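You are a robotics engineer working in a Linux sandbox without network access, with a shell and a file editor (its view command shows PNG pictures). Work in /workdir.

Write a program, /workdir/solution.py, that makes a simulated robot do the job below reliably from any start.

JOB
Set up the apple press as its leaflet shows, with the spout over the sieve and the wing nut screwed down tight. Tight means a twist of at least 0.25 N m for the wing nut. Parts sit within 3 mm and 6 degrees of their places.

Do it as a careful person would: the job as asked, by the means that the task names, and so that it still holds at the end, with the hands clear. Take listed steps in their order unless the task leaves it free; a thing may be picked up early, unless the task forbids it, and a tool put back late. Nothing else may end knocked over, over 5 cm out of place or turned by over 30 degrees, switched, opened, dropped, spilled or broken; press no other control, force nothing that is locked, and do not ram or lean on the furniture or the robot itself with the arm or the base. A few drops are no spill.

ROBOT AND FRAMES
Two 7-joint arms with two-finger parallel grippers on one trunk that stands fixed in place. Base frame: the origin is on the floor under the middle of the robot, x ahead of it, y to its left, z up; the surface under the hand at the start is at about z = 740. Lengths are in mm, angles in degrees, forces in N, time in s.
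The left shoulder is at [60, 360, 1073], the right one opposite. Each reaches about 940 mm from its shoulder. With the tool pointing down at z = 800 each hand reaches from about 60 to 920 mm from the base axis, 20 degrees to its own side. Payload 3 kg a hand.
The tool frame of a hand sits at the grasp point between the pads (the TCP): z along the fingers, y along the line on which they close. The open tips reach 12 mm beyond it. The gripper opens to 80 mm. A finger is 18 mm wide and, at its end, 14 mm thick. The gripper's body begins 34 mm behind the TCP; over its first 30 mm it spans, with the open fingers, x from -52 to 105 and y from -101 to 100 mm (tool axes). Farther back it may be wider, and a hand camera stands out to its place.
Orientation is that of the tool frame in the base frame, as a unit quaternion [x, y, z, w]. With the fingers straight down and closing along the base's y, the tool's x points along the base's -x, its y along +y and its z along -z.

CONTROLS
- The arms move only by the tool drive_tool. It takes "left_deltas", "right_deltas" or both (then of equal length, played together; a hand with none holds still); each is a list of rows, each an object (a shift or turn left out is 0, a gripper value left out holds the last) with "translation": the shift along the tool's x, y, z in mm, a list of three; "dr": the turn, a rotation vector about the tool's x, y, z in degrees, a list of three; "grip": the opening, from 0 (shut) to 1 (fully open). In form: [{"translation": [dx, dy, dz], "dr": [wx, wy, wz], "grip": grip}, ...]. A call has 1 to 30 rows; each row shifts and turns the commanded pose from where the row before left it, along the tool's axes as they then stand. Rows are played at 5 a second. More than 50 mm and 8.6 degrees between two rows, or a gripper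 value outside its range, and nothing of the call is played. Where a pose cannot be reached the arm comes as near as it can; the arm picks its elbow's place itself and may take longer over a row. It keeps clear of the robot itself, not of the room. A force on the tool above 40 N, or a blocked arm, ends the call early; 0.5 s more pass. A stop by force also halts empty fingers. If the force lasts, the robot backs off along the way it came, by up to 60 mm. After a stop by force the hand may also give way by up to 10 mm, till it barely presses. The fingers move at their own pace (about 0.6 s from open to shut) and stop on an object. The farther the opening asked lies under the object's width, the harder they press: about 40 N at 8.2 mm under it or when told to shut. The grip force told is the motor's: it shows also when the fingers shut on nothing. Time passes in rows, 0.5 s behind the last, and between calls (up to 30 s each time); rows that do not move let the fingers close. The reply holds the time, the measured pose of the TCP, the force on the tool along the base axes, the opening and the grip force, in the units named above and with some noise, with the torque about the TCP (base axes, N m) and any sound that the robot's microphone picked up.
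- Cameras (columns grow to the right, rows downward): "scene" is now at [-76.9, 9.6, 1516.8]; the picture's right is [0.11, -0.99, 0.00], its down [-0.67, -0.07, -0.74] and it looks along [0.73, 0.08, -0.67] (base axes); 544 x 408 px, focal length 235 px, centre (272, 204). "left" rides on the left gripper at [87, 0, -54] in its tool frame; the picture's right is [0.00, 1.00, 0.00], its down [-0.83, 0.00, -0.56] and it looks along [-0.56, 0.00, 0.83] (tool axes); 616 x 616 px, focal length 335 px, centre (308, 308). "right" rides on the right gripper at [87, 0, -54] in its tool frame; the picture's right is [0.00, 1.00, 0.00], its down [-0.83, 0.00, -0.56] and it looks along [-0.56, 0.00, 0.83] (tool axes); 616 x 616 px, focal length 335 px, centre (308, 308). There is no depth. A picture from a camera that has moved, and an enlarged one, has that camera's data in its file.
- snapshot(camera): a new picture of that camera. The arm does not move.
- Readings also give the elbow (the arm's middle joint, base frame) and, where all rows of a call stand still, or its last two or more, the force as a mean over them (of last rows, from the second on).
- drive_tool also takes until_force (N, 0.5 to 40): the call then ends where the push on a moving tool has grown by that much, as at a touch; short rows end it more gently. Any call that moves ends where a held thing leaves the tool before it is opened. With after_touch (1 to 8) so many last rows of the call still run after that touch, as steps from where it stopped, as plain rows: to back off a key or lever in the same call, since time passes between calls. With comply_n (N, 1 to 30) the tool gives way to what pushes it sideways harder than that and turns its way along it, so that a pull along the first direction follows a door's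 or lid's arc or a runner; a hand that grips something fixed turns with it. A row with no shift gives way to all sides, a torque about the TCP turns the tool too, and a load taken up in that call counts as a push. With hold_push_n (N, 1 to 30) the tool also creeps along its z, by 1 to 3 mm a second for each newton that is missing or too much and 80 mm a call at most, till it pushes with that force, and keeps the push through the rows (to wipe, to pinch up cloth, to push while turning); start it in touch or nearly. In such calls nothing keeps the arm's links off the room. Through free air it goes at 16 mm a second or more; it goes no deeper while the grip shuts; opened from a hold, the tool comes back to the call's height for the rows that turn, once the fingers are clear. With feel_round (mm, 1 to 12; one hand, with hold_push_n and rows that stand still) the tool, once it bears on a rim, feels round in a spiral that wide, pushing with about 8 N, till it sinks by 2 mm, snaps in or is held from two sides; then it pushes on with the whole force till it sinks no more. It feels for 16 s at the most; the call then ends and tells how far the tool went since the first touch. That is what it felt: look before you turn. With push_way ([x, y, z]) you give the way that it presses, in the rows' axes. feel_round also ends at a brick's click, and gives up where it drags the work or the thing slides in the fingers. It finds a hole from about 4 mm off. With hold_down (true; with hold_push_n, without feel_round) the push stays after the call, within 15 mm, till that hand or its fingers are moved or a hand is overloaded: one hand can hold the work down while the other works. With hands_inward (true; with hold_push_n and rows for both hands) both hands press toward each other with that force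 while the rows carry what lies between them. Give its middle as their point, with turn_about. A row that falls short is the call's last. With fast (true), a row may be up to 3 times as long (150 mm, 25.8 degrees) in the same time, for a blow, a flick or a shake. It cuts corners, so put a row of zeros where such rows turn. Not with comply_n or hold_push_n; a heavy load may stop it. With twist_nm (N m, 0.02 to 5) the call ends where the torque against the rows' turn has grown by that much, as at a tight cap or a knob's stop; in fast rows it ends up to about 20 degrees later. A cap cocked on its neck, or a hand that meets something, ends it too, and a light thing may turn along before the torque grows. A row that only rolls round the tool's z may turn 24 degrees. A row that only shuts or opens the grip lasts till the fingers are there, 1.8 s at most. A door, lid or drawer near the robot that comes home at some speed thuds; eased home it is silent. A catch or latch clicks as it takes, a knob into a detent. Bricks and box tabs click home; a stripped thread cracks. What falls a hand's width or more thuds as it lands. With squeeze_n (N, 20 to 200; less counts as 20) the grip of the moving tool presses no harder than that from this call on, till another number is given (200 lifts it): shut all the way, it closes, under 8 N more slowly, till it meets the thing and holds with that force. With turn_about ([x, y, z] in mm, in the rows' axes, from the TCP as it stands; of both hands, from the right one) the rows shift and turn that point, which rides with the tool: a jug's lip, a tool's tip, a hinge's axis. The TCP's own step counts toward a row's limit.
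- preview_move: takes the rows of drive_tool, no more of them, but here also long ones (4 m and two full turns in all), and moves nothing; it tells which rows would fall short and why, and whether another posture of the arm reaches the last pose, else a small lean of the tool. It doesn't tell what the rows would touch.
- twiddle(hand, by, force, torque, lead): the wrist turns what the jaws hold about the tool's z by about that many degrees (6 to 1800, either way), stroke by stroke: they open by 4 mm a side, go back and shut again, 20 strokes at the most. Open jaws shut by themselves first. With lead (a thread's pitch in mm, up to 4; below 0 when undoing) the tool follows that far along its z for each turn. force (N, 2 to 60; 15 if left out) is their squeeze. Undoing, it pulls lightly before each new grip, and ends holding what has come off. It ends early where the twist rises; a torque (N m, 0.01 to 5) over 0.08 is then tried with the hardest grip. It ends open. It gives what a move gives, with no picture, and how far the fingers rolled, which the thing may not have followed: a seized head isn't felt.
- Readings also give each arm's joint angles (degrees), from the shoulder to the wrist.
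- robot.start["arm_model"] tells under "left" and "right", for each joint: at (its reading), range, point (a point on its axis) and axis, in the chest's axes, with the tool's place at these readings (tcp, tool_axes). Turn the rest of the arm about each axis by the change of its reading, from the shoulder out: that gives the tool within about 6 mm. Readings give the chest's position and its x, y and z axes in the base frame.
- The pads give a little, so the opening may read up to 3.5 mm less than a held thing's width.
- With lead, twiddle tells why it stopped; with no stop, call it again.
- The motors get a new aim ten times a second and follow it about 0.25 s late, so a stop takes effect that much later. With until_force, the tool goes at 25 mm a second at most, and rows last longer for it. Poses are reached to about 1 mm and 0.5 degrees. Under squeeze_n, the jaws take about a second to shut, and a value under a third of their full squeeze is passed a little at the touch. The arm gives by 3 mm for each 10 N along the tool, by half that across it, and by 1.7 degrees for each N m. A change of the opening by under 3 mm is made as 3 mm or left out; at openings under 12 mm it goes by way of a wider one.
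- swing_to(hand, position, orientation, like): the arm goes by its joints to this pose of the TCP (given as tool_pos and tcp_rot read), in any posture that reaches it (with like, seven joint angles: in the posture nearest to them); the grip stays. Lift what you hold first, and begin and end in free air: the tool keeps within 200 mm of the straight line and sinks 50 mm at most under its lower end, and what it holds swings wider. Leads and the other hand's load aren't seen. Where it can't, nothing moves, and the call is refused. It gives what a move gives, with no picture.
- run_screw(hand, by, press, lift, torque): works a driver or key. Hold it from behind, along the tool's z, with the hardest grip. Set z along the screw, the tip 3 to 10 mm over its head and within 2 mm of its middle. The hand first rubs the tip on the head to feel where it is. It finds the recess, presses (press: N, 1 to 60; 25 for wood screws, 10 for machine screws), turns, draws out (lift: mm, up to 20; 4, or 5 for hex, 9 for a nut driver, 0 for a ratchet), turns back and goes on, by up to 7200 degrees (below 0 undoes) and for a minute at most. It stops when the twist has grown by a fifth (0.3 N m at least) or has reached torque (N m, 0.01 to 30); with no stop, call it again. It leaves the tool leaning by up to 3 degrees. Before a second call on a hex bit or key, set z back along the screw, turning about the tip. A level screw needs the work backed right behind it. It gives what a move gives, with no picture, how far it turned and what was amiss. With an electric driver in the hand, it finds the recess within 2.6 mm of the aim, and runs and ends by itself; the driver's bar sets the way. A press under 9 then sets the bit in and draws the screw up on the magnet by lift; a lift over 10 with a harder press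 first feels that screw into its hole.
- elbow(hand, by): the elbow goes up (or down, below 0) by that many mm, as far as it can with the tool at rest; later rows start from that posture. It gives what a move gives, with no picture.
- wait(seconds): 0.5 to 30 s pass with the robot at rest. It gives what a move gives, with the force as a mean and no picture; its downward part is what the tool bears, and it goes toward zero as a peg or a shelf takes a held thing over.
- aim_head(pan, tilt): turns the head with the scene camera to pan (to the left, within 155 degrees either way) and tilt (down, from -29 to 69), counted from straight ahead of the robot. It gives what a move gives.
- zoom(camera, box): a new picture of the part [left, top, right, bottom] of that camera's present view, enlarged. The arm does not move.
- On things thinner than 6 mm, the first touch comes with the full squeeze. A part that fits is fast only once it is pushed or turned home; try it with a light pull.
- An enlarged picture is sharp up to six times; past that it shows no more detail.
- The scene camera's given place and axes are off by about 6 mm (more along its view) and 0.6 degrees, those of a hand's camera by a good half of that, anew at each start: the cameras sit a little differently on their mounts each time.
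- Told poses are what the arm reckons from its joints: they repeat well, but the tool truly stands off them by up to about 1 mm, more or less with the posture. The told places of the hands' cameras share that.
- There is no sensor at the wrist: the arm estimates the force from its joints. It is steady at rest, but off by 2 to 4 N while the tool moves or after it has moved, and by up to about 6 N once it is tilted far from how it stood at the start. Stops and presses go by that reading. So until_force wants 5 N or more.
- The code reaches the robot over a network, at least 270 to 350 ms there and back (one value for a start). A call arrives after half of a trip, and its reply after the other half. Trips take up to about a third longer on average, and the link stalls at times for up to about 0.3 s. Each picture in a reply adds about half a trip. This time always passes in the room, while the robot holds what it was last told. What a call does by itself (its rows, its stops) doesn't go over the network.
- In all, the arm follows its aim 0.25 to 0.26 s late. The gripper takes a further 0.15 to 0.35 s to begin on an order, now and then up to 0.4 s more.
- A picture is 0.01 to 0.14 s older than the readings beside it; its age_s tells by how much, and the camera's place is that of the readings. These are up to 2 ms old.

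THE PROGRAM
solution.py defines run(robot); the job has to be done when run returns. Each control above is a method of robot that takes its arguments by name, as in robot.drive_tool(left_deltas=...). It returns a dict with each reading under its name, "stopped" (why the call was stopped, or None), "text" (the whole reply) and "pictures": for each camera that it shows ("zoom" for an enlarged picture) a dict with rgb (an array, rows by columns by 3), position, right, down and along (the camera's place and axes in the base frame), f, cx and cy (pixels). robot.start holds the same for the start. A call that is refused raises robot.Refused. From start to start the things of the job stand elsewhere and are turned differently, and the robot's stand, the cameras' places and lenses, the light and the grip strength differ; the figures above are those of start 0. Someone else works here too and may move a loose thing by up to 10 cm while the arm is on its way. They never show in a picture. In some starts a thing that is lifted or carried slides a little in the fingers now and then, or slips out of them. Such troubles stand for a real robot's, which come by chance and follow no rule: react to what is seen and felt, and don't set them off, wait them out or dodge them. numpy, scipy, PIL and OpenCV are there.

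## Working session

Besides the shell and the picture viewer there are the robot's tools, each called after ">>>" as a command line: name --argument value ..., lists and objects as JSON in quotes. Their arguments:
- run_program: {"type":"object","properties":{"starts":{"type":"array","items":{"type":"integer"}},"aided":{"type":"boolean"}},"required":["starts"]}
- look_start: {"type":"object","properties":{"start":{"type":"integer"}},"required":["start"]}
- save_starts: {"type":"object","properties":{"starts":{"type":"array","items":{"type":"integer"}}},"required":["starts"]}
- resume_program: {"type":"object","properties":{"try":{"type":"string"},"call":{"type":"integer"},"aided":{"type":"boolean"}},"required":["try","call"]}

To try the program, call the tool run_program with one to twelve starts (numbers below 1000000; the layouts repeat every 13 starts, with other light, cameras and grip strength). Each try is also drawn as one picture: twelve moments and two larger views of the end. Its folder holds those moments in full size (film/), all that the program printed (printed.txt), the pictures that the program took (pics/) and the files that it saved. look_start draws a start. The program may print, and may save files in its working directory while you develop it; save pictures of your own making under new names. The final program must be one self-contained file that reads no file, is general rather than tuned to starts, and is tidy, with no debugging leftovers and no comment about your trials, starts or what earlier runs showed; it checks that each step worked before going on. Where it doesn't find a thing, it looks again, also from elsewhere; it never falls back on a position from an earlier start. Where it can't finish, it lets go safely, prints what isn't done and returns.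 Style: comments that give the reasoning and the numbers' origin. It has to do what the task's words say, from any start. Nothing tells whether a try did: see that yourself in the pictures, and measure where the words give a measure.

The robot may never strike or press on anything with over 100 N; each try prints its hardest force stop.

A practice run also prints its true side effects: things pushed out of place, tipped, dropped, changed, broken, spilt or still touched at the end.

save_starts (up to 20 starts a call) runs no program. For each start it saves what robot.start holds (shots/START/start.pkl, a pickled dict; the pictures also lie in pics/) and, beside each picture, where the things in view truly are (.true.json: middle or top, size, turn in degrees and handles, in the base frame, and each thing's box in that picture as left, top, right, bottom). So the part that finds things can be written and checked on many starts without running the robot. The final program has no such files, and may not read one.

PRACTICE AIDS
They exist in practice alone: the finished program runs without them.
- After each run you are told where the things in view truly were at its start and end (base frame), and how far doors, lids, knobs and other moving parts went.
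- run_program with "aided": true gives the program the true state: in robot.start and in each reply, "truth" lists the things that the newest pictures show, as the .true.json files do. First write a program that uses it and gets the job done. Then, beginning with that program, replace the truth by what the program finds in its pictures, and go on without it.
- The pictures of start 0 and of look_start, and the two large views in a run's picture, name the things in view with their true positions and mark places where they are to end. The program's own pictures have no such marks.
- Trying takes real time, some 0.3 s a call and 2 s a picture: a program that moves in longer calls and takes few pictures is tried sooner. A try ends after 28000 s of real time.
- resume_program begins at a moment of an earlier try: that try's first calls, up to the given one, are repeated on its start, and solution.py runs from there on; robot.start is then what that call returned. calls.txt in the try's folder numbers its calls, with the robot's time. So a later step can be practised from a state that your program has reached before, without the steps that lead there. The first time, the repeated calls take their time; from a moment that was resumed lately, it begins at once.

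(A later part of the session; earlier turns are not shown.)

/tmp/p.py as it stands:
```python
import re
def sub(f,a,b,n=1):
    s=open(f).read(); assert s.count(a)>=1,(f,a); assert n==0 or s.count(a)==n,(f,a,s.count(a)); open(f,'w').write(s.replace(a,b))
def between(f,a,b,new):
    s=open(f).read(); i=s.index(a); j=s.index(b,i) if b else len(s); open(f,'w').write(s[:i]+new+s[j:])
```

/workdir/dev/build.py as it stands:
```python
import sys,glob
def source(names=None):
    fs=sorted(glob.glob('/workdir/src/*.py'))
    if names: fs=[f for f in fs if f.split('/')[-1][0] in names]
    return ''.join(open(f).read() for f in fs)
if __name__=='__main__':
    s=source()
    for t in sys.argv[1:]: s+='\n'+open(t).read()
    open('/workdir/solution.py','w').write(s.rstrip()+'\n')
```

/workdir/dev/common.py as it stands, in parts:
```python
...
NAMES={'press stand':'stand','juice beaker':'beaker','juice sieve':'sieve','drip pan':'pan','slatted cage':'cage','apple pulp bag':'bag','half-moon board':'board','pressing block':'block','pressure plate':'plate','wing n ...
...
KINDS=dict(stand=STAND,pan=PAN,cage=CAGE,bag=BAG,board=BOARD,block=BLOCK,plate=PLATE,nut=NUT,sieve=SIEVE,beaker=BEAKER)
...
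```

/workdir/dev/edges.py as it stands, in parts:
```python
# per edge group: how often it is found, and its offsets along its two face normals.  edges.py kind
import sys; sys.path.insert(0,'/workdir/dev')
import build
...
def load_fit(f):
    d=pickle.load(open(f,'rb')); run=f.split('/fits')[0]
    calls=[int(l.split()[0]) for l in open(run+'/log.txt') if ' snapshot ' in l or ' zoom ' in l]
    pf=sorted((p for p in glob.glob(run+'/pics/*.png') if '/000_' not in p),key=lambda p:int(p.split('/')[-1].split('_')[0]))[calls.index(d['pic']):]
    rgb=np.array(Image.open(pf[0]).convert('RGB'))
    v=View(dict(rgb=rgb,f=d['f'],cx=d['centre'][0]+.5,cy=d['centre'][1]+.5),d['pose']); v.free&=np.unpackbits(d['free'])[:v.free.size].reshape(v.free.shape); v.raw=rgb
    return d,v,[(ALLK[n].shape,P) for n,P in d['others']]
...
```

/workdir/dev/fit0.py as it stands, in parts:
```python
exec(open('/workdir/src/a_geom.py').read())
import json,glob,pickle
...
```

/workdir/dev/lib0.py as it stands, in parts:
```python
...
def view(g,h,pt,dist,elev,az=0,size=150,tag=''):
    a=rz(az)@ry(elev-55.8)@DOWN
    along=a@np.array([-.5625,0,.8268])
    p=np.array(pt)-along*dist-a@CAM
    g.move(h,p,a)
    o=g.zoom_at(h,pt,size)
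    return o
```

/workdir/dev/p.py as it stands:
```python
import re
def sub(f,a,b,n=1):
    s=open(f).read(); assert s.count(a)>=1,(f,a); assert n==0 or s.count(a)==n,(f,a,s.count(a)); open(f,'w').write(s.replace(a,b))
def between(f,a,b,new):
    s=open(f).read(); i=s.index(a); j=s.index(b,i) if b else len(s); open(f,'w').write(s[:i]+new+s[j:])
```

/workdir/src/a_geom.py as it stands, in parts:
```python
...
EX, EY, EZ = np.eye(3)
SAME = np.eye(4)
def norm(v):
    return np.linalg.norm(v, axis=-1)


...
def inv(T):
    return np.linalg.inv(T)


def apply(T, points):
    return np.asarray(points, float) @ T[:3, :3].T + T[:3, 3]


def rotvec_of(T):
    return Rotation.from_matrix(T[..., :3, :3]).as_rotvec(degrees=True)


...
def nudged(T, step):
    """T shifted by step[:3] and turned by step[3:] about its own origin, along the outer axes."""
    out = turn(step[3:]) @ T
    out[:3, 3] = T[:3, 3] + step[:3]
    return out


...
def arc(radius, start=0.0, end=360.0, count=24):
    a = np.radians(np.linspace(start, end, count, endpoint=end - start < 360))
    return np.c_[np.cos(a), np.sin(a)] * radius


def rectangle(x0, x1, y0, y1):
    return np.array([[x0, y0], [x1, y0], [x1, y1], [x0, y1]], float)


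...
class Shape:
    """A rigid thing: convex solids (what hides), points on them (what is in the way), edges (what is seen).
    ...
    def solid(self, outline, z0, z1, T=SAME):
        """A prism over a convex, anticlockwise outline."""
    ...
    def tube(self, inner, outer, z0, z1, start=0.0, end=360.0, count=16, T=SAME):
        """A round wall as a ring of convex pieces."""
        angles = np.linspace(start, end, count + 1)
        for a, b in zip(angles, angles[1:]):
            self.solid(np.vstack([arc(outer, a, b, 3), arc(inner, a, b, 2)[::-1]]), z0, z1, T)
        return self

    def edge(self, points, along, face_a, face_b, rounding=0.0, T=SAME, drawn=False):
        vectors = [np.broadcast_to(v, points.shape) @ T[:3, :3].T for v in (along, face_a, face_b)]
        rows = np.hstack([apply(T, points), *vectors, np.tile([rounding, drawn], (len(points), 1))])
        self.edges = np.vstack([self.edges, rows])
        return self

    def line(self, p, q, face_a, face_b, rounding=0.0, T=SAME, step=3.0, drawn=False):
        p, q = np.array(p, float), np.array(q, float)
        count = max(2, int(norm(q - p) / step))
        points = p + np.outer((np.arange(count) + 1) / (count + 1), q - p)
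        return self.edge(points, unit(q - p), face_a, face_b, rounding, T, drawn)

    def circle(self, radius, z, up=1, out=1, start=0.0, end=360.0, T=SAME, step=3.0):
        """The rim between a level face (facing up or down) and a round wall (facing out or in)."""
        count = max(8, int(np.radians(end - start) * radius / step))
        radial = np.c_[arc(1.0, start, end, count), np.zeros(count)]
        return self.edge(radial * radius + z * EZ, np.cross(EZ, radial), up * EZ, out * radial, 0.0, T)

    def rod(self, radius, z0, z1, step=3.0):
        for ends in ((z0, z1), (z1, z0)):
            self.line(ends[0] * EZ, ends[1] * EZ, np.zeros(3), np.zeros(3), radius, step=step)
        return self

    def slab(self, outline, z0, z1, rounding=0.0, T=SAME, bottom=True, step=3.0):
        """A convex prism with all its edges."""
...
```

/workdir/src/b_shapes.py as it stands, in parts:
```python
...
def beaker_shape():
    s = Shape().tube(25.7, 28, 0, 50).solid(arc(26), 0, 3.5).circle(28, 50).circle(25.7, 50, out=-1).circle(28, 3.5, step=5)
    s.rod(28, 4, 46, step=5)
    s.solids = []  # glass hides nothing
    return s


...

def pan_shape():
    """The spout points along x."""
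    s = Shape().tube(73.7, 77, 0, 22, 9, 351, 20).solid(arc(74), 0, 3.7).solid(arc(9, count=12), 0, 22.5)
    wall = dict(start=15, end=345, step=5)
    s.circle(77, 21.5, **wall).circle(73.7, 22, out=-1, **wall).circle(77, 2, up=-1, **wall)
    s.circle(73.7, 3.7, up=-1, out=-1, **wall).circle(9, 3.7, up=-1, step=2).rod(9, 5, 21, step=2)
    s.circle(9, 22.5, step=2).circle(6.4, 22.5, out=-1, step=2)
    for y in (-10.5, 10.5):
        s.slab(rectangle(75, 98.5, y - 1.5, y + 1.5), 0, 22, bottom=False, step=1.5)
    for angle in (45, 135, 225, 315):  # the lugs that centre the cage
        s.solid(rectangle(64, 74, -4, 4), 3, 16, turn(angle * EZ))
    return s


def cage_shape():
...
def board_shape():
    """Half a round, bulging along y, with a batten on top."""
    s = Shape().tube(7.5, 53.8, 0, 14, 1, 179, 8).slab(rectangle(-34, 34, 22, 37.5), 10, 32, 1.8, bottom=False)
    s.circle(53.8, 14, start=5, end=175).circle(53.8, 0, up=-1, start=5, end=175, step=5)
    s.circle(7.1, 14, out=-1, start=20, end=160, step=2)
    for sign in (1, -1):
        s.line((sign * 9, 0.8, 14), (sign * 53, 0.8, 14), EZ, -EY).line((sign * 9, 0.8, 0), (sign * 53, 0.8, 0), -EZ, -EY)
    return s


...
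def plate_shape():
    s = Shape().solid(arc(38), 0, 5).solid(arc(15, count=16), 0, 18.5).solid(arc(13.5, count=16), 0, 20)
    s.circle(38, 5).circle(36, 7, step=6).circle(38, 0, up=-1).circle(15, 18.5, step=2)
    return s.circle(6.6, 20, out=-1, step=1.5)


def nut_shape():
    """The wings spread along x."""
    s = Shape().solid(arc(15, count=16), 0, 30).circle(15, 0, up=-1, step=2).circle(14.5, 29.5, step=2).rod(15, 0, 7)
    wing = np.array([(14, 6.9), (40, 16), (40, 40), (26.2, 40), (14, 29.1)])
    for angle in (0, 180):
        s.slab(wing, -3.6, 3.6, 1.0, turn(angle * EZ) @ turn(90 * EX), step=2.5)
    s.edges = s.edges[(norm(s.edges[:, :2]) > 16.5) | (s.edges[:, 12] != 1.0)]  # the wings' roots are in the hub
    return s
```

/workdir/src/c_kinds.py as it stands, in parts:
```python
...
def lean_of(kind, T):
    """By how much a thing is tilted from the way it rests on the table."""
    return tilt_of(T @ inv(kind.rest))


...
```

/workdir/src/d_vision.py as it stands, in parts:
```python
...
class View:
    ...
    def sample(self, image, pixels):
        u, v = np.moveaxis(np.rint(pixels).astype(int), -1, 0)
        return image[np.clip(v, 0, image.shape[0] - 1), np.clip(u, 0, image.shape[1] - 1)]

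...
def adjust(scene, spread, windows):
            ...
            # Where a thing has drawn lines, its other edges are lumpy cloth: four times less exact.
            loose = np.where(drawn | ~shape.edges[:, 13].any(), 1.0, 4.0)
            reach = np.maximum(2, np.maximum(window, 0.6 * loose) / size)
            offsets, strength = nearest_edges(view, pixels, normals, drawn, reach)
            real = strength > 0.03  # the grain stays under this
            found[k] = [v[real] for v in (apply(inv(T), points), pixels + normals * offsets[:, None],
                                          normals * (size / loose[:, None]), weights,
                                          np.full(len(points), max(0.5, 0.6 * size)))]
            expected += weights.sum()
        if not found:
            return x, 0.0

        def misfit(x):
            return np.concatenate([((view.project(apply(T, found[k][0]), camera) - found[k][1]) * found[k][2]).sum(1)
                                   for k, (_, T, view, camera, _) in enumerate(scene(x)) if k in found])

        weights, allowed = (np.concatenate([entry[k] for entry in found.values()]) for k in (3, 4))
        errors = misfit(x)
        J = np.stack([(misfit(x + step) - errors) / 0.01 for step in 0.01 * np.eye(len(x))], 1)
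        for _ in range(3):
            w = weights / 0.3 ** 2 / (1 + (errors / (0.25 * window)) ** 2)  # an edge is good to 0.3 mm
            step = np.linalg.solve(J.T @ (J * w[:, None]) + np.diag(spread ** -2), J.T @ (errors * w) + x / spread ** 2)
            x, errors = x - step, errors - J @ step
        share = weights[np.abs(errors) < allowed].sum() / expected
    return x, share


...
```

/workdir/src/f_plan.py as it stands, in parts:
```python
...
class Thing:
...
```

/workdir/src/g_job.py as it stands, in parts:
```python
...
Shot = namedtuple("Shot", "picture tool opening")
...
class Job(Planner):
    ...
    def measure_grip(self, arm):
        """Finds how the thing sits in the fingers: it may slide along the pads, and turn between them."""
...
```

View /tmp/m.png

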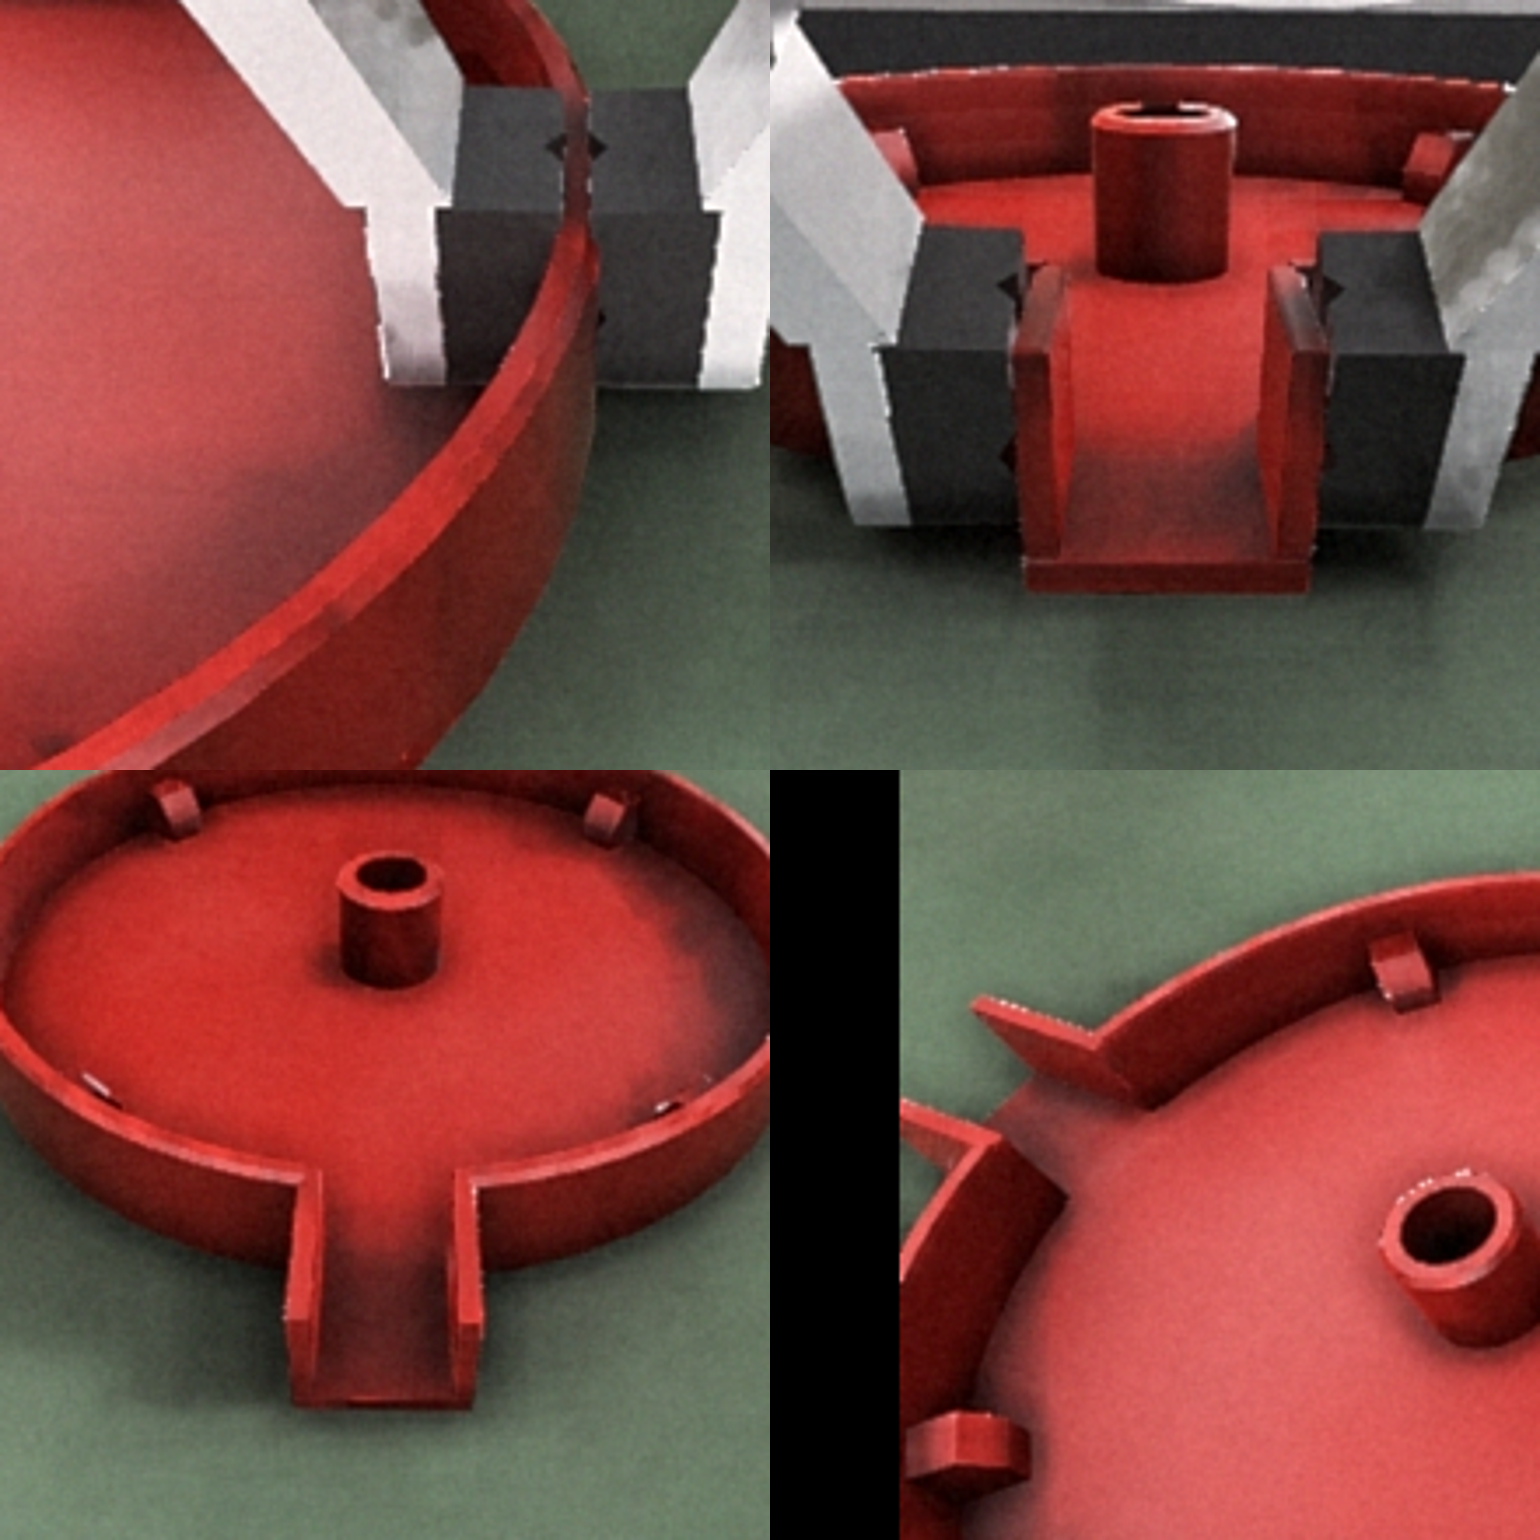

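```bash
cd /workdir; cat > /tmp/e.py <<'E'
import sys; sys.path.insert(0,'/workdir/dev')
from p import *
A='/workdir/src/a_geom.py'
between(A,'    def circle(','    def rod(','''    def circle(self, radius, z, up=1, out=1, rounding=0.0, start=0.0, end=360.0, T=SAME, step=3.0):
        """The rim between a level face (facing up or down) and a round wall (facing out or in).
        The crease at a wall's foot shows as a lower rim would."""
        count = max(8, int(np.radians(end - start) * radius / step))
        radial = np.c_[arc(1.0, start, end, count), np.zeros(count)]
        points = radial * (radius - out * rounding) + (z - up * rounding) * EZ
        return self.edge(points, np.cross(EZ, radial), up * EZ, out * radial, rounding, T)

''')
B='/workdir/src/b_shapes.py'
between(B,'def pan_shape','    for angle in (45, 135','''def pan_shape():
    """The spout points along x."""
    s = Shape().tube(73.5, 77, 0, 22, 9, 351, 20).solid(arc(75), 0, 3.5).solid(arc(9, count=12), 0, 22.5)
    wall = dict(start=12, end=348, step=5)
    s.circle(77, 22, rounding=2, **wall).circle(73.5, 21.8, out=-1, **wall)
    s.circle(77, 0, up=-1, rounding=2, **wall).circle(73.5, 3.5, up=-1, out=-1, **wall)
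    s.circle(9.2, 23, rounding=1.2).circle(6.3, 22.7, out=-1, step=2).circle(9.2, 3.5, up=-1, step=2).rod(9.2, 5, 21)
    s.solid(rectangle(74, 98.5, -12, 12), 0, 3.5).line((98.5, -12, 0), (98.5, 12, 0), -EZ, EX, step=1.5)
    for sign in (1, -1):
        s.solid(rectangle(74, 98.5, sign * 10.5 - 1.5, sign * 10.5 + 1.5), 0, 21.6)
        for y, outward in ((sign * 12, sign * EY), (sign * 9, -sign * EY)):
            s.line((77, y, 21.6), (98.5, y, 21.6), EZ, outward, step=2).line((98.5, y, 3), (98.5, y, 21), EX, outward, step=2)
        s.line((77, sign * 12, 0), (98.5, sign * 12, 0), -EZ, sign * EY, step=2)
''')
E
python3 /tmp/e.py; export OMP_NUM_THREADS=1; (for k in pan plate board; do python3 dev/edges.py $k; done > /tmp/a.txt 2>&1 &) ; for k in  sieve beaker block; do python3 dev/edges.py $k; done > /tmp/b.txt 2>&1; sleep 15; cat /tmp/a.txt /tmp/b.txt
```

```text
24 samples; shares [0.4  0.52 0.64 0.73]
[73.4 15.6 20. ]       r 75.0 a[0 0 1] b[1.  0.2 0. ] wt111.2 hit out 0.56>0.66 in 0.41>0.35 st0.36 da -0.90 db -0.11
[71.9 15.3 21.8]       r 73.5 a[0 0 1] b[-1.  -0.2  0. ] wt 84.0 hit out 0.71>0.72 in 0.51>0.59 st0.36 da -0.45 db  0.07
[73.4 15.6  2. ]       r 75.0 a[ 0  0 -1] b[1.  0.2 0. ] wt 54.5 hit out 0.61>0.64 in nan>nan st0.29 da  0.52 db -0.37
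[71.9 15.3  3.5]       r 73.5 a[ 0  0 -1] b[-1.  -0.2  0. ] wt 69.6 hit out 0.69>0.73 in nan>nan st0.26 da  0.31 db  0.04
[ 8.   0.  21.8]       r  8.0 a[0 0 1] b[1. 0. 0.] wt 25.5 hit out 0.61>0.65 in 0.50>0.51 st0.25 da -0.29 db  0.00
[ 6.3  0.  22.7]       r  6.3 a[0 0 1] b[-1.  0.  0.] wt 24.2 hit out 0.75>0.75 in 0.68>0.73 st0.47 da -0.17 db  0.06
[9.2 0.  3.5]          r  9.2 a[ 0  0 -1] b[1. 0. 0.] wt 24.1 hit out 0.78>0.81 in nan>nan st0.33 da  0.39 db  0.05
[0.  0.  7.7]          r  0.0 a[0 0 0] b[0. 0. 0.] wt  9.1 hit out 0.52>0.52 in nan>nan st0.20 da  0.00 db  0.00
[ 0.   0.  18.3]       r  0.0 a[0 0 0] b[0. 0. 0.] wt  9.2 hit out 0.57>0.57 in nan>nan st0.20 da  0.00 db  0.00
[ 98.5 -10.6   0. ]    r 99.1 a[ 0  0 -1] b[1. 0. 0.] wt 17.3 hit out 0.49>0.87 in nan>nan st0.33 da -0.22 db -0.56
[79.  12.  21.6]       r 79.9 a[0 0 1] b[0. 1. 0.] wt 12.7 hit out 0.85>0.86 in 0.56>0.70 st0.38 da -0.63 db  0.05
[98.5 12.   4.8]       r 99.2 a[1 0 0] b[0. 1. 0.] wt  7.5 hit out 0.79>0.86 in 0.14>0.22 st0.31 da  0.06 db -0.24
[79.   9.  21.6]       r 79.5 a[0 0 1] b[ 0. -1.  0.] wt 10.8 hit out 0.93>0.99 in 0.54>0.68 st0.32 da -0.71 db  0.10
[98.5  9.   4.8]       r 98.9 a[1 0 0] b[ 0. -1.  0.] wt 11.0 hit out 0.69>0.70 in 0.70>0.75 st0.30 da  0.11 db  0.06
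[79. 12.  0.]          r 79.9 a[ 0  0 -1] b[0. 1. 0.] wt  4.8 hit out 0.35>0.74 in nan>nan st0.24 da -0.84 db -0.48
[ 79.  -12.   21.6]    r 79.9 a[0 0 1] b[ 0. -1.  0.] wt 12.5 hit out 0.94>0.98 in 0.17>0.29 st0.37 da -0.79 db  0.06
[ 98.5 -12.    4.8]    r 99.2 a[1 0 0] b[ 0. -1.  0.] wt 11.1 hit out 0.87>0.87 in 0.17>0.19 st0.34 da  0.04 db -0.20
[79.  -9.  21.6]       r 79.5 a[0 0 1] b[0. 1. 0.] wt 11.1 hit out 0.76>0.77 in 0.60>0.73 st0.32 da -0.73 db  0.04
[98.5 -9.   4.8]       r 98.9 a[1 0 0] b[0. 1. 0.] wt  7.5 hit out 0.56>0.58 in 0.55>0.56 st0.33 da  0.08 db  0.10
[ 79. -12.   0.]       r 79.9 a[ 0  0 -1] b[ 0. -1.  0.] wt  4.7 hit out 0.41>0.42 in nan>nan st0.24 da -0.67 db  0.20
15 samples; shares [0.54 0.6  0.75 0.82]
[38.  0.  5.]          r 38.0 a[0 0 1] b[1. 0. 0.] wt128.3 hit out 0.83>0.82 in 0.63>0.63 st0.13 da -0.02 db -0.01
[36.  0.  7.]          r 36.0 a[0 0 1] b[1. 0. 0.] wt 60.2 hit out 0.49>0.49 in 0.57>0.58 st0.11 da  0.00 db -0.04
[38.  0.  0.]          r 38.0 a[ 0  0 -1] b[1. 0. 0.] wt 76.7 hit out 0.84>0.84 in nan>nan st0.16 da -0.00 db  0.01
[15.   0.  18.5]       r 15.0 a[0 0 1] b[1. 0. 0.] wt 75.5 hit out 0.39>0.68 in 0.50>0.63 st0.15 da  0.37 db  0.78
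[ 6.6  0.  20. ]       r  6.6 a[0 0 1] b[-1.  0.  0.] wt 43.6 hit out 0.78>0.80 in 0.71>0.80 st0.36 da -0.13 db  0.12
34 samples; shares [0.56 0.71 0.86 0.95]
[-29.3  23.8  30.2]    r 37.7 a[0 0 1] b[ 0. -1.  0.] wt 23.7 hit out 0.34>0.86 in 0.34>0.81 st0.24 da -0.03 db  0.87
[-32.2  23.8  14.4]    r 40.0 a[-1  0  0] b[ 0. -1.  0.] wt  3.4 hit out 0.41>0.48 in 0.35>0.38 st0.12 da  0.13 db  0.25
[32.2 26.8 30.2]       r 41.9 a[0 0 1] b[1. 0. 0.] wt  3.3 hit out 0.93>0.93 in 0.68>0.80 st0.24 da  0.03 db  0.21
[32.2 23.8 14.4]       r 40.0 a[ 0 -1  0] b[1. 0. 0.] wt  4.9 hit out 0.55>0.54 in 0.40>0.40 st0.13 da  0.38 db  0.05
[29.3 35.7 30.2]       r 46.2 a[0 0 1] b[0. 1. 0.] wt 25.3 hit out 0.94>0.94 in 0.88>0.87 st0.26 da  0.05 db -0.15
[32.2 35.7 14.4]       r 48.1 a[1 0 0] b[0. 1. 0.] wt  4.3 hit out 0.64>0.75 in 0.52>0.76 st0.15 da -0.01 db -0.60
[-32.2  32.7  30.2]    r 45.9 a[0 0 1] b[-1.  0.  0.] wt  3.8 hit out 0.86>0.86 in 0.83>0.83 st0.19 da  0.04 db  0.09
[-32.2  35.7  14.4]    r 48.1 a[0 1 0] b[-1.  0.  0.] wt  3.5 hit out 0.53>0.59 in 0.83>0.79 st0.14 da -0.33 db -0.09
[53.6  4.7 14. ]       r 53.8 a[0 0 1] b[1.  0.1 0. ] wt 56.1 hit out 0.90>0.92 in 0.82>0.88 st0.24 da -0.36 db  0.04
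[53.6  4.7  0. ]       r 53.8 a[ 0  0 -1] b[1.  0.1 0. ] wt 15.3 hit out 0.72>0.73 in nan>nan st0.19 da  0.05 db -0.11
[ 6.7  2.4 14. ]       r  7.1 a[0 0 1] b[-0.9 -0.3  0. ] wt  7.8 hit out 0.93>0.92 in 0.84>0.89 st0.27 da -0.40 db -0.08
[11.9  0.8 14. ]       r 12.0 a[0 0 1] b[ 0. -1.  0.] wt 15.7 hit out 0.94>0.99 in 0.92>0.92 st0.31 da -0.28 db -0.15
[11.9  0.8  0. ]       r 12.0 a[ 0  0 -1] b[ 0. -1.  0.] wt  7.6 hit out 0.37>0.46 in nan>nan st0.18 da  0.20 db -0.43
[-11.9   0.8  14. ]    r 12.0 a[0 0 1] b[ 0. -1.  0.] wt 14.5 hit out 0.96>0.99 in 0.93>0.93 st0.28 da -0.33 db -0.11
[-11.9   0.8   0. ]    r 12.0 a[ 0  0 -1] b[ 0. -1.  0.] wt  7.6 hit out 0.39>0.48 in nan>nan st0.18 da  0.17 db -0.35
20 samples; shares [0.56 0.59 0.88 0.96]
[29.   0.  25.8]       r 29.0 a[0 0 1] b[1. 0. 0.] wt 87.8 hit out 0.82>0.86 in 0.55>0.58 st0.33 da  0.03 db  0.15
[29.   0.  17.5]       r 29.0 a[ 0  0 -1] b[1. 0. 0.] wt 51.1 hit out 0.72>0.72 in nan>nan st0.35 da  0.09 db -0.05
[21.   0.  24.7]       r 21.0 a[0 0 1] b[-1.  0.  0.] wt 35.3 hit out 0.72>0.82 in 0.58>0.73 st0.33 da  0.05 db  0.28
[23.5  0.   0. ]       r 23.5 a[ 0  0 -1] b[1. 0. 0.] wt 13.8 hit out 0.33>0.37 in nan>nan st0.09 da -0.35 db -0.13
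23 samples; shares [0.49 0.55 0.76 0.81]
[28.  0. 50.]          r 28.0 a[0 0 1] b[1. 0. 0.] wt 80.2 hit out 0.83>0.83 in 0.81>0.81 st0.09 da -0.01 db -0.04
[25.7  0.  50. ]       r 25.7 a[0 0 1] b[-1.  0.  0.] wt 62.1 hit out 0.63>0.68 in 0.26>0.31 st0.08 da -0.09 db  0.21
[28.   0.   3.5]       r 28.0 a[0 0 1] b[1. 0. 0.] wt 50.7 hit out 0.72>0.73 in 0.84>0.85 st0.07 da  0.23 db  0.02
[0.  0.  8.7]          r  0.0 a[0 0 0] b[0. 0. 0.] wt 14.3 hit out 0.27>0.27 in nan>nan st0.08 da  0.00 db  0.00
[ 0.   0.  41.3]       r  0.0 a[0 0 0] b[0. 0. 0.] wt 14.4 hit out 0.28>0.28 in nan>nan st0.07 da  0.00 db  0.00
54 samples; shares [0.61 0.74 0.99 1.  ]
[-38.2  -8.6  18.6]    r 39.2 a[0 0 1] b[ 0. -1.  0.] wt 33.0 hit out 0.93>0.93 in 0.42>0.44 st0.37 da -0.31 db  0.12
[-40.6  -8.6   3.8]    r 41.6 a[-1  0  0] b[ 0. -1.  0.] wt  2.1 hit out 0.83>0.88 in 0.27>0.29 st0.26 da -0.08 db -0.18
[-38.2  -8.6   1.4]    r 39.2 a[ 0  0 -1] b[ 0. -1.  0.] wt 10.7 hit out 0.81>0.82 in nan>nan st0.32 da -0.15 db -0.01
[40.6 -6.2 18.6]       r 41.1 a[0 0 1] b[1. 0. 0.] wt  6.1 hit out 0.98>0.97 in 0.55>0.55 st0.31 da  0.48 db -0.07
[40.6 -8.6  3.8]       r 41.6 a[ 0 -1  0] b[1. 0. 0.] wt  3.9 hit out 0.86>0.86 in 0.46>0.58 st0.28 da  0.00 db -0.24
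[40.6 -6.2  1.4]       r 41.1 a[ 0  0 -1] b[1. 0. 0.] wt  3.4 hit out 0.88>0.88 in nan>nan st0.19 da  0.01 db -0.07
[38.2  8.6 18.6]       r 39.2 a[0 0 1] b[0. 1. 0.] wt 31.5 hit out 0.92>0.92 in 0.49>0.56 st0.37 da -0.26 db  0.09
[40.6  8.6  3.8]       r 41.6 a[1 0 0] b[0. 1. 0.] wt  2.7 hit out 0.91>0.91 in 0.45>0.43 st0.24 da  0.06 db -0.01
[38.2  8.6  1.4]       r 39.2 a[ 0  0 -1] b[0. 1. 0.] wt 10.1 hit out 0.69>0.69 in nan>nan st0.23 da  0.45 db -0.14
[-40.6   6.2  18.6]    r 41.1 a[0 0 1] b[-1.  0.  0.] wt  7.4 hit out 0.95>0.96 in 0.71>0.70 st0.33 da -0.22 db  0.04
[-40.6   8.6   3.8]    r 41.6 a[0 1 0] b[-1.  0.  0.] wt  2.4 hit out 0.64>0.72 in 0.58>0.67 st0.25 da -0.18 db -0.28
[-40.6   6.2   1.4]    r 41.1 a[ 0  0 -1] b[-1.  0.  0.] wt  1.6 hit out 0.87>0.85 in nan>nan st0.22 da  0.09 db -0.06
```

```bash
cd /workdir; cat > /tmp/e.py <<'E'
import sys; sys.path.insert(0,'/workdir/dev')
from p import *
B='/workdir/src/b_shapes.py'
between(B,'def pan_shape','    for angle in (45, 135','''def pan_shape():
    """The spout points along x."""
    s = Shape().tube(73.5, 76.7, 0, 21.2, 9, 351, 20).solid(arc(75), 0, 3.2).solid(arc(9, count=12), 0, 22.4)
    wall = dict(start=12, end=348, step=5)
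    s.circle(76.7, 21.1, rounding=1.5, **wall).circle(73.4, 21.2, out=-1, **wall)
    s.circle(76.6, 0, up=-1, rounding=1.2, **wall).circle(73.4, 3.1, up=-1, out=-1, **wall)
    s.circle(9.2, 22.5, rounding=1.2).circle(6.2, 22.4, out=-1, step=2).circle(9.2, 3.1, up=-1, step=2).rod(9.2, 5, 21, step=4)
    s.solid(rectangle(74, 98.5, -12, 12), 0, 3.2).line((98, -12, 0.3), (98, 12, 0.3), -EZ, EX, step=1.5)
    for sign in (1, -1):
        s.solid(rectangle(74, 98.5, sign * 10.5 - 1.5, sign * 10.5 + 1.5), 0, 21)
        for y, outward in ((sign * 12, sign * EY), (sign * 9, -sign * EY)):
            s.line((77, y, 21), (98.5, y, 21), EZ, outward, step=2).line((98.5, y, 3), (98.5, y, 21), EX, outward, step=2)
        s.line((77, sign * 12, 0.6), (98.5, sign * 12, 0.6), -EZ, sign * EY)
''')
sub(B,"slab(rectangle(-34, 34, 22, 37.5), 10, 32, 1.8, bottom=False)","slab(rectangle(-34, 34, 21.2, 37.3), 10, 32, 1.8, bottom=False)")
sub(B,"s.circle(53.8, 14, start=5, end=175)","s.circle(53.8, 13.7, start=5, end=175)")
sub(B,"s.circle(7.1, 14, out=-1,","s.circle(7.1, 13.7, out=-1,")
sub(B,"s.line((sign * 9, 0.8, 14), (sign * 53, 0.8, 14), EZ, -EY).line((sign * 9, 0.8, 0), (sign * 53, 0.8, 0), -EZ, -EY)","s.line((sign * 9, 0.9, 13.7), (sign * 53, 0.9, 13.7), EZ, -EY).line((sign * 9, 1.2, 0), (sign * 53, 1.2, 0), -EZ, -EY)")
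sub(B,"circle(15, 18.5, step=2)","circle(15.8, 18.9, step=2)")
sub(B,"s.rod(28, 4, 46, step=5)","s.rod(28, 4, 46, step=8)")
E
python3 /tmp/e.py; export OMP_NUM_THREADS=1; (for k in pan plate nut; do python3 dev/edges.py $k; done > /tmp/a.txt 2>&1 &) ; for k in  bag cage; do python3 dev/edges.py $k; done > /tmp/b.txt 2>&1; sleep 5; head -9 /tmp/a.txt; tail -n +22 /tmp/a.txt; grep -A5 samples /tmp/b.txt; tail -4 /tmp/b.txt; grep -h -A8 "== take pressure" runs/022*/log.txt | grep "g=[1-9]" | grep -o " o=[0-9.]* g=[0-9.]*"
```

```text
24 samples; shares [0.48 0.64 0.77 0.85]
[73.6 15.6 19.6]       r 75.2 a[0 0 1] b[1.  0.2 0. ] wt110.8 hit out 0.67>0.74 in 0.34>0.44 st0.36 da -0.73 db  0.28
[71.8 15.3 21.2]       r 73.4 a[0 0 1] b[-1.  -0.2  0. ] wt 84.2 hit out 0.74>0.79 in 0.62>0.67 st0.37 da -0.37 db  0.00
[73.8 15.7  1.2]       r 75.4 a[ 0  0 -1] b[1.  0.2 0. ] wt 53.8 hit out 0.65>0.66 in nan>nan st0.30 da  0.19 db -0.09
[71.8 15.3  3.1]       r 73.4 a[ 0  0 -1] b[-1.  -0.2  0. ] wt 71.4 hit out 0.78>0.78 in nan>nan st0.25 da -0.04 db  0.05
[ 8.   0.  21.3]       r  8.0 a[0 0 1] b[1. 0. 0.] wt 25.6 hit out 0.66>0.65 in 0.51>0.52 st0.26 da -0.08 db  0.07
[ 6.2  0.  22.4]       r  6.2 a[0 0 1] b[-1.  0.  0.] wt 24.2 hit out 0.85>0.83 in 0.75>0.74 st0.48 da  0.05 db -0.08
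[9.2 0.  3.1]          r  9.2 a[ 0  0 -1] b[1. 0. 0.] wt 24.2 hit out 0.85>0.86 in nan>nan st0.33 da -0.07 db  0.13
[0.  0.  8.2]          r  0.0 a[0 0 0] b[0. 0. 0.] wt  7.3 hit out 0.52>0.52 in nan>nan st0.20 da  0.00 db  0.00
15 samples; shares [0.57 0.65 0.83 0.9 ]
[38.  0.  5.]          r 38.0 a[0 0 1] b[1. 0. 0.] wt128.4 hit out 0.82>0.81 in 0.63>0.63 st0.13 da -0.01 db -0.01
[36.  0.  7.]          r 36.0 a[0 0 1] b[1. 0. 0.] wt 60.2 hit out 0.49>0.49 in 0.58>0.58 st0.11 da  0.01 db -0.05
[38.  0.  0.]          r 38.0 a[ 0  0 -1] b[1. 0. 0.] wt 76.7 hit out 0.85>0.85 in nan>nan st0.16 da  0.02 db -0.00
[15.8  0.  18.9]       r 15.8 a[0 0 1] b[1. 0. 0.] wt 78.4 hit out 0.73>0.72 in 0.68>0.68 st0.15 da  0.03 db  0.12
[ 6.6  0.  20. ]       r  6.6 a[0 0 1] b[-1.  0.  0.] wt 43.6 hit out 0.75>0.81 in 0.71>0.80 st0.36 da -0.13 db  0.12
18 samples; shares [0.48 0.54 0.76 0.87]
[15.  0.  0.]          r 15.0 a[ 0  0 -1] b[1. 0. 0.] wt 47.7 hit out 0.72>0.75 in 0.56>0.66 st0.32 da  0.10 db -0.34
[14.5  0.  29.5]       r 14.5 a[0 0 1] b[1. 0. 0.] wt 41.0 hit out 0.58>0.65 in 0.22>0.28 st0.26 da  0.31 db -0.74
[0.  0.  2.3]          r  0.0 a[0 0 0] b[0. 0. 0.] wt  3.6 hit out 0.68>0.68 in nan>nan st0.30 da  0.00 db  0.00
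[0.  0.  4.7]          r  0.0 a[0 0 0] b[0. 0. 0.] wt  3.3 hit out 0.65>0.65 in nan>nan st0.30 da  0.00 db  0.00
[17.2 -2.6  9.1]       r 17.4 a[ 0 -1  0] b[ 0.3 -0.  -0.9] wt 10.6 hit out 0.86>0.92 in 0.46>0.59 st0.32 da -0.32 db  0.37
[17.2  2.6  9.1]       r 17.4 a[0 1 0] b[ 0.3 -0.  -0.9] wt  9.7 hit out 0.60>0.62 in nan>nan st0.32 da  0.18 db -0.39
[39.  -2.6 19.2]       r 39.1 a[ 0 -1  0] b[1. 0. 0.] wt 11.0 hit out 0.76>0.77 in 0.67>0.69 st0.33 da -0.17 db -0.04
[39.   0.9 16.7]       r 39.0 a[ 0  0 -1] b[1. 0. 0.] wt  1.7 hit out 0.54>0.75 in 0.50>0.38 st0.31 da -0.00 db -0.58
[39.   2.6 19.2]       r 39.1 a[0 1 0] b[1. 0. 0.] wt  4.9 hit out 0.82>0.85 in nan>nan st0.31 da  0.17 db -0.32
[36.5 -2.6 39. ]       r 36.6 a[ 0 -1  0] b[0. 0. 1.] wt  4.6 hit out 0.90>0.92 in 0.36>0.60 st0.31 da -0.72 db  0.38
[39.   0.9 39. ]       r 39.0 a[1 0 0] b[0. 0. 1.] wt  1.8 hit out 0.71>0.79 in 0.08>0.17 st0.33 da -0.46 db -0.01
[36.5  2.6 39. ]       r 36.6 a[0 1 0] b[0. 0. 1.] wt  3.2 hit out 0.69>0.71 in nan>nan st0.34 da  1.06 db -0.52
[24.9 -2.6 37.5]       r 25.1 a[ 0 -1  0] b[-0.7  0.   0.7] wt  7.8 hit out 0.86>0.86 in 0.60>0.62 st0.29 da -0.01 db  0.05
[26.6  0.9 39. ]       r 26.6 a[0 0 1] b[-0.7  0.   0.7] wt  1.3 hit out 0.40>0.53 in 0.45>0.50 st0.29 da  0.26 db -0.48
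[24.9  2.6 37.5]       r 25.1 a[0 1 0] b[-0.7  0.   0.7] wt  3.5 hit out 0.60>0.62 in nan>nan st0.32 da  0.04 db  0.02
[-17.2   2.6   9.1]    r 17.4 a[0 1 0] b[-0.3  0.  -0.9] wt  7.2 hit out 0.57>0.53 in nan>nan st0.31 da  0.51 db -0.54
[-17.2  -2.6   9.1]    r 17.4 a[ 0 -1  0] b[-0.3  0.  -0.9] wt 12.1 hit out 0.76>0.79 in 0.68>0.77 st0.31 da -0.22 db  0.21
[-39.    2.6  19.2]    r 39.1 a[0 1 0] b[-1.  0.  0.] wt  6.6 hit out 0.86>0.87 in nan>nan st0.32 da  0.17 db -0.19
[-39.   -0.9  16.7]    r 39.0 a[ 0  0 -1] b[-1.  0.  0.] wt  1.4 hit out 0.83>0.89 in 0.31>0.31 st0.29 da -0.05 db -0.25
[-39.   -2.6  19.2]    r 39.1 a[ 0 -1  0] b[-1.  0.  0.] wt 11.1 hit out 0.75>0.68 in 0.75>0.77 st0.32 da  0.08 db  0.05
[-36.5   2.6  39. ]    r 36.6 a[0 1 0] b[-0. -0.  1.] wt  3.6 hit out 0.61>0.58 in nan>nan st0.33 da -0.07 db -0.06
[-39.   -0.9  39. ]    r 39.0 a[-1  0  0] b[-0. -0.  1.] wt  2.3 hit out 0.36>0.67 in 0.57>0.71 st0.33 da -0.90 db  0.18
[-36.5  -2.6  39. ]    r 36.6 a[ 0 -1  0] b[-0. -0.  1.] wt  5.0 hit out 0.86>0.98 in 0.48>0.57 st0.31 da -0.62 db  0.15
[-24.9   2.6  37.5]    r 25.1 a[0 1 0] b[ 0.7 -0.   0.7] wt  4.9 hit out 0.66>0.62 in nan>nan st0.32 da  0.32 db -0.11
[-26.6  -0.9  39. ]    r 26.6 a[0 0 1] b[ 0.7 -0.   0.7] wt  1.2 hit out 0.92>0.92 in 0.33>0.33 st0.31 da -0.36 db  0.38
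[-24.9  -2.6  37.5]    r 25.1 a[ 0 -1  0] b[ 0.7 -0.   0.7] wt  8.1 hit out 0.85>0.87 in 0.54>0.57 st0.30 da  0.05 db  0.16
37 samples; shares [0.61 0.7  0.98 1.  ]
[50.  7. 69.]          r 50.5 a[0 0 1] b[1.  0.1 0. ] wt 40.6 hit out 0.43>0.48 in 0.23>0.30 st0.24 da  0.02 db  0.41
[17.7  3.  69. ]       r 17.9 a[0 0 1] b[ 0. -1.  0.] wt  9.0 hit out 0.56>0.60 in 0.29>0.35 st0.30 da -0.51 db  0.16
[-17.7   3.   69. ]    r 17.9 a[0 0 1] b[ 0. -1.  0.] wt  8.8 hit out 0.47>0.55 in 0.31>0.26 st0.29 da -0.05 db -0.31
[50.  7.  2.]          r 50.5 a[ 0  0 -1] b[1.  0.1 0. ] wt 14.4 hit out 0.60>0.66 in nan>nan st0.24 da -1.23 db  0.62
[17.7  3.   2. ]       r 17.9 a[ 0  0 -1] b[ 0. -1.  0.] wt  1.9 hit out 0.54>0.61 in nan>nan st0.22 da  0.13 db -0.57
--
21 samples; shares [0.54 0.65 0.92 0.97]
[57.7 -6.7 79. ]       r 58.1 a[0 0 1] b[ 0. -1.  0.] wt  2.5 hit out 0.77>0.80 in 0.76>0.76 st0.24 da -0.70 db  0.05
[61.  -3.4 79. ]       r 61.1 a[0 0 1] b[1. 0. 0.] wt  4.8 hit out 0.91>0.90 in 0.46>0.31 st0.27 da  0.20 db -0.08
[59.3  6.7 79. ]       r 59.7 a[0 0 1] b[0. 1. 0.] wt  3.2 hit out 0.80>0.75 in 0.68>0.71 st0.22 da -0.66 db  0.05
[56.   3.4 79. ]       r 56.1 a[0 0 1] b[-1.  0.  0.] wt  3.0 hit out 0.68>0.89 in 0.70>0.81 st0.24 da  0.10 db  0.40
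[56.9 11.4 79. ]       r 58.1 a[0 0 1] b[ 0.3 -1.   0. ] wt  2.6 hit out 0.68>0.68 in 0.78>0.78 st0.25 da -0.41 db -0.00
[63.4  0.   8.5]       r 63.4 a[1 0 0] b[1. 0. 0.] wt 10.9 hit out nan>nan in 0.41>0.44 st0.13 da -0.15 db -0.15
[63.4  0.  19. ]       r 63.4 a[1 0 0] b[1. 0. 0.] wt 10.9 hit out nan>nan in 0.40>0.39 st0.22 da -0.15 db -0.15
[63.4  0.  60.5]       r 63.4 a[1 0 0] b[1. 0. 0.] wt 10.9 hit out nan>nan in 0.66>0.66 st0.20 da  0.05 db  0.05
[63.4  0.  72. ]       r 63.4 a[1 0 0] b[1. 0. 0.] wt 10.9 hit out nan>nan in 0.41>0.40 st0.20 da -0.13 db -0.13
```

```bash
cd /workdir; cat > /tmp/e.py <<'E'
import sys; sys.path.insert(0,'/workdir/dev')
from p import *
B='/workdir/src/b_shapes.py'
sub(B,"s.circle(76.7, 21.1, rounding=1.5, **wall).circle(73.4, 21.2, out=-1, **wall)","s.circle(76.9, 20.5, rounding=1.5, **wall).circle(73.4, 20.8, out=-1, **wall)")
sub(B,"tube(73.5, 76.7, 0, 21.2, 9, 351, 20)","tube(73.5, 76.7, 0, 20.8, 9, 351, 20)")
sub(B,"circle(15, 0, up=-1, step=2).circle(14.5, 29.5, step=2)","circle(14.7, 0, up=-1, step=2).circle(13.8, 29.8, step=2)")
F='/workdir/src/f_plan.py'
sub(F,"29.75","29.25",0); sub(F,"15.5","16",0)
D='/workdir/src/d_vision.py'
sub(D,"            expected += weights.sum()\n","            expected += weights[real | (view.sample(view.rgb, pixels).min(1) < 265)].sum()  # glare swallows edges\n")
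sub(D,"share = weights[np.abs(errors) < allowed].sum() / expected","share = weights[np.abs(errors) < allowed].sum() / (expected + 4)  # a few edges prove little")
E
python3 /tmp/e.py; cat > dev/slides.py <<'E'
# true centre of the held thing in the tool's frame, at each in-hand picture
__name__='x'; exec(open('/workdir/dev/edges.py').read())
for run in sorted(glob.glob(f'/workdir/runs/{sys.argv[1]}*')):
    last=None; s=''
    for f in sorted(glob.glob(run+'/fits/*_*.pkl')):
        if 'truth' in f or f.endswith('b.pkl'): continue
        d=pickle.load(open(f,'rb'))
        if d['frame'] is None: 
            last=None; continue
        name=f.split('_')[-1][:-4]; kind=KINDS[name]; n=f.split('/')[-1][:4]; m=apply(d['T'],kind.shape.middle)
        tr=[t for t in pickle.load(open(f"{run}/fits/{n}_truth.pkl",'rb')) if NAMES.get(t['name'])==name]
        if not tr: continue
        t=min(tr,key=lambda t:norm(t['centre']-m)); c=apply(inv(d['frame']),t['centre'])
        if last is None: last=c,t['tilt']
        elif norm(c-last[0])>2 or abs(t['tilt']-last[1])>2: s+=f" {n}{name}{(c-last[0]).round(1)}t{t['tilt']}"
    print(run[14:],s)
E
python3 dev/slides.py 022
```

```text
022_start0  0168pan[-0.8  0.7  0.6]t109 0190pan[-0.2 -0.4  0.1]t70 0275bag[-0.7 -0.4  0.4]t3 0376block[-0.7  0.1 -0.5]t15 0461nut[ 0.5 -0.2  0.7]t1 0463nut[ 0.  -0.2  0.3]t1 0467nut[ 0.5 -0.3  1. ]t2 0471nut[ 0.2 -0.8  0.8]t2 0475nut[-0.2 -0.4  0.8]t2 0479nut[0.3 0.1 1.2]t2
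022_start10  0117cage[1.3 0.9 1.9]t0 0245block[2.  0.6 0.4]t0 0312nut[ 1.  -0.3  0.2]t0 0314nut[ 0.5 -0.3 -0.5]t0
022_start3  0086pan[ 1.9 -1.1  1.2]t1 0088pan[ 1.8 -1.   1.4]t0 0143bag[ 1.5 -1.5  0.1]t1 0175board[-0.6 -1.3 -0.7]t3 0309block[ 0.   0.8 -0.4]t18 0379nut[-1.   0.3 -0.1]t0 0381nut[-0.9  0.   0. ]t0 0385nut[-0.8  0.1  0.4]t0
```

```bash
cd /workdir; cat > dev/t_grip.py <<'E'
__name__='x'; exec(open('/workdir/dev/edges.py').read())
class A:
    holding=True; offset=np.zeros(3)
class J(Job):
    def __init__(s): pass
    def shoot(s,arm): return Shot(None,s.tool,0)
    def view_of(s,arm,shot): return s.view
    def near(s,*a): return s.others
rng=np.random.default_rng(0); R={}
fs=[f for f in sorted(glob.glob('/workdir/runs/02[2-9]*/fits/*_*.pkl')) if 'truth' not in f and not f.endswith('b.pkl')]
ref=None
for f in fs:
    d=pickle.load(open(f,'rb')); name=f.split('_')[-1][:-4]
    if d['frame'] is None: ref=None; continue
    if len(sys.argv)>1 and name not in sys.argv[1:]: continue
    d,v,o=load_fit(f); kind=KINDS[name]; j=J(); j.tool,j.view,j.others=d['frame'],v,o
    first=ref is None
    if first: ref=inv(d['frame'])@d['X']
    if first and (d['share']<.5 or lean_of(kind,d['X'])>5): continue
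    out=[]
    for slide in (np.zeros(6),np.r_[rng.uniform(-7,7),0,rng.uniform(-5,5),0,rng.uniform(-10,10),0]):
        a=A(); a.held=Thing(kind); a.grip=nudged(SAME,slide)@ref; ok=j.measure_grip(a)
        m=kind.shape.middle; out.append((ok,norm(apply(a.grip,m)-apply(ref,m)),norm(rotvec_of(a.grip@inv(ref)))))
    R.setdefault(name,[]).append((f[18:].split('/')[0][5:]+':'+f.split('/')[-1][:4],*out))
for n,L in R.items():
    for k,t in((1,'still'),(2,'slid ')):
        e=np.array([l[k][1:] for l in L]); print(n,t,len(L),'median',np.median(e,0).round(1),'p90',np.percentile(e,90,0).round(1),*[f"{l[0]}{'' if l[k][0] else '!'}({l[k][1]:.0f},{l[k][2]:.0f})" for l in L if not l[k][0] or l[k][1]>2 or l[k][2]>4])
E
export OMP_NUM_THREADS=1; (python3 dev/t_grip.py block board nut plate > /tmp/a.txt 2>&1 &) ; python3 dev/t_grip.py beaker sieve pan cage bag; sleep 3; cat /tmp/a.txt
```

```text
beaker still 9 median [0.1 0.3] p90 [0.2 0.5]
beaker slid  9 median [0.1 0.3] p90 [0.9 0.9] 3:0055(3,1)
sieve still 9 median [0.2 0.1] p90 [0.4 0.2]
sieve slid  9 median [0.3 0.1] p90 [0.7 0.7]
cage still 11 median [0.1 0.1] p90 [0.3 0.2]
cage slid  11 median [0.1 0.1] p90 [0.3 0.2]
pan still 17 median [1.1 0.5] p90 [3.2 2.5] 0:0168(26,15) 10:0082(3,2) 10:0085(4,3)
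pan slid  17 median [2.1 0.9] p90 [7.7 3.8] 0:0168(30,18) 0:0190(2,0) 0:0222(4,3) 0:0225(5,1) 0:0227(2,1) 10:0082(2,2) 10:0085(8,4) 3:0086(8,2) 3:0088(4,1)
bag still 22 median [0.2 0.2] p90 [0.5 0.5]
bag slid  22 median [0.2 0.3] p90 [1.7 1.5] 0:0272(1,9) 3:0140(3,1) 3:0143(5,10)
```

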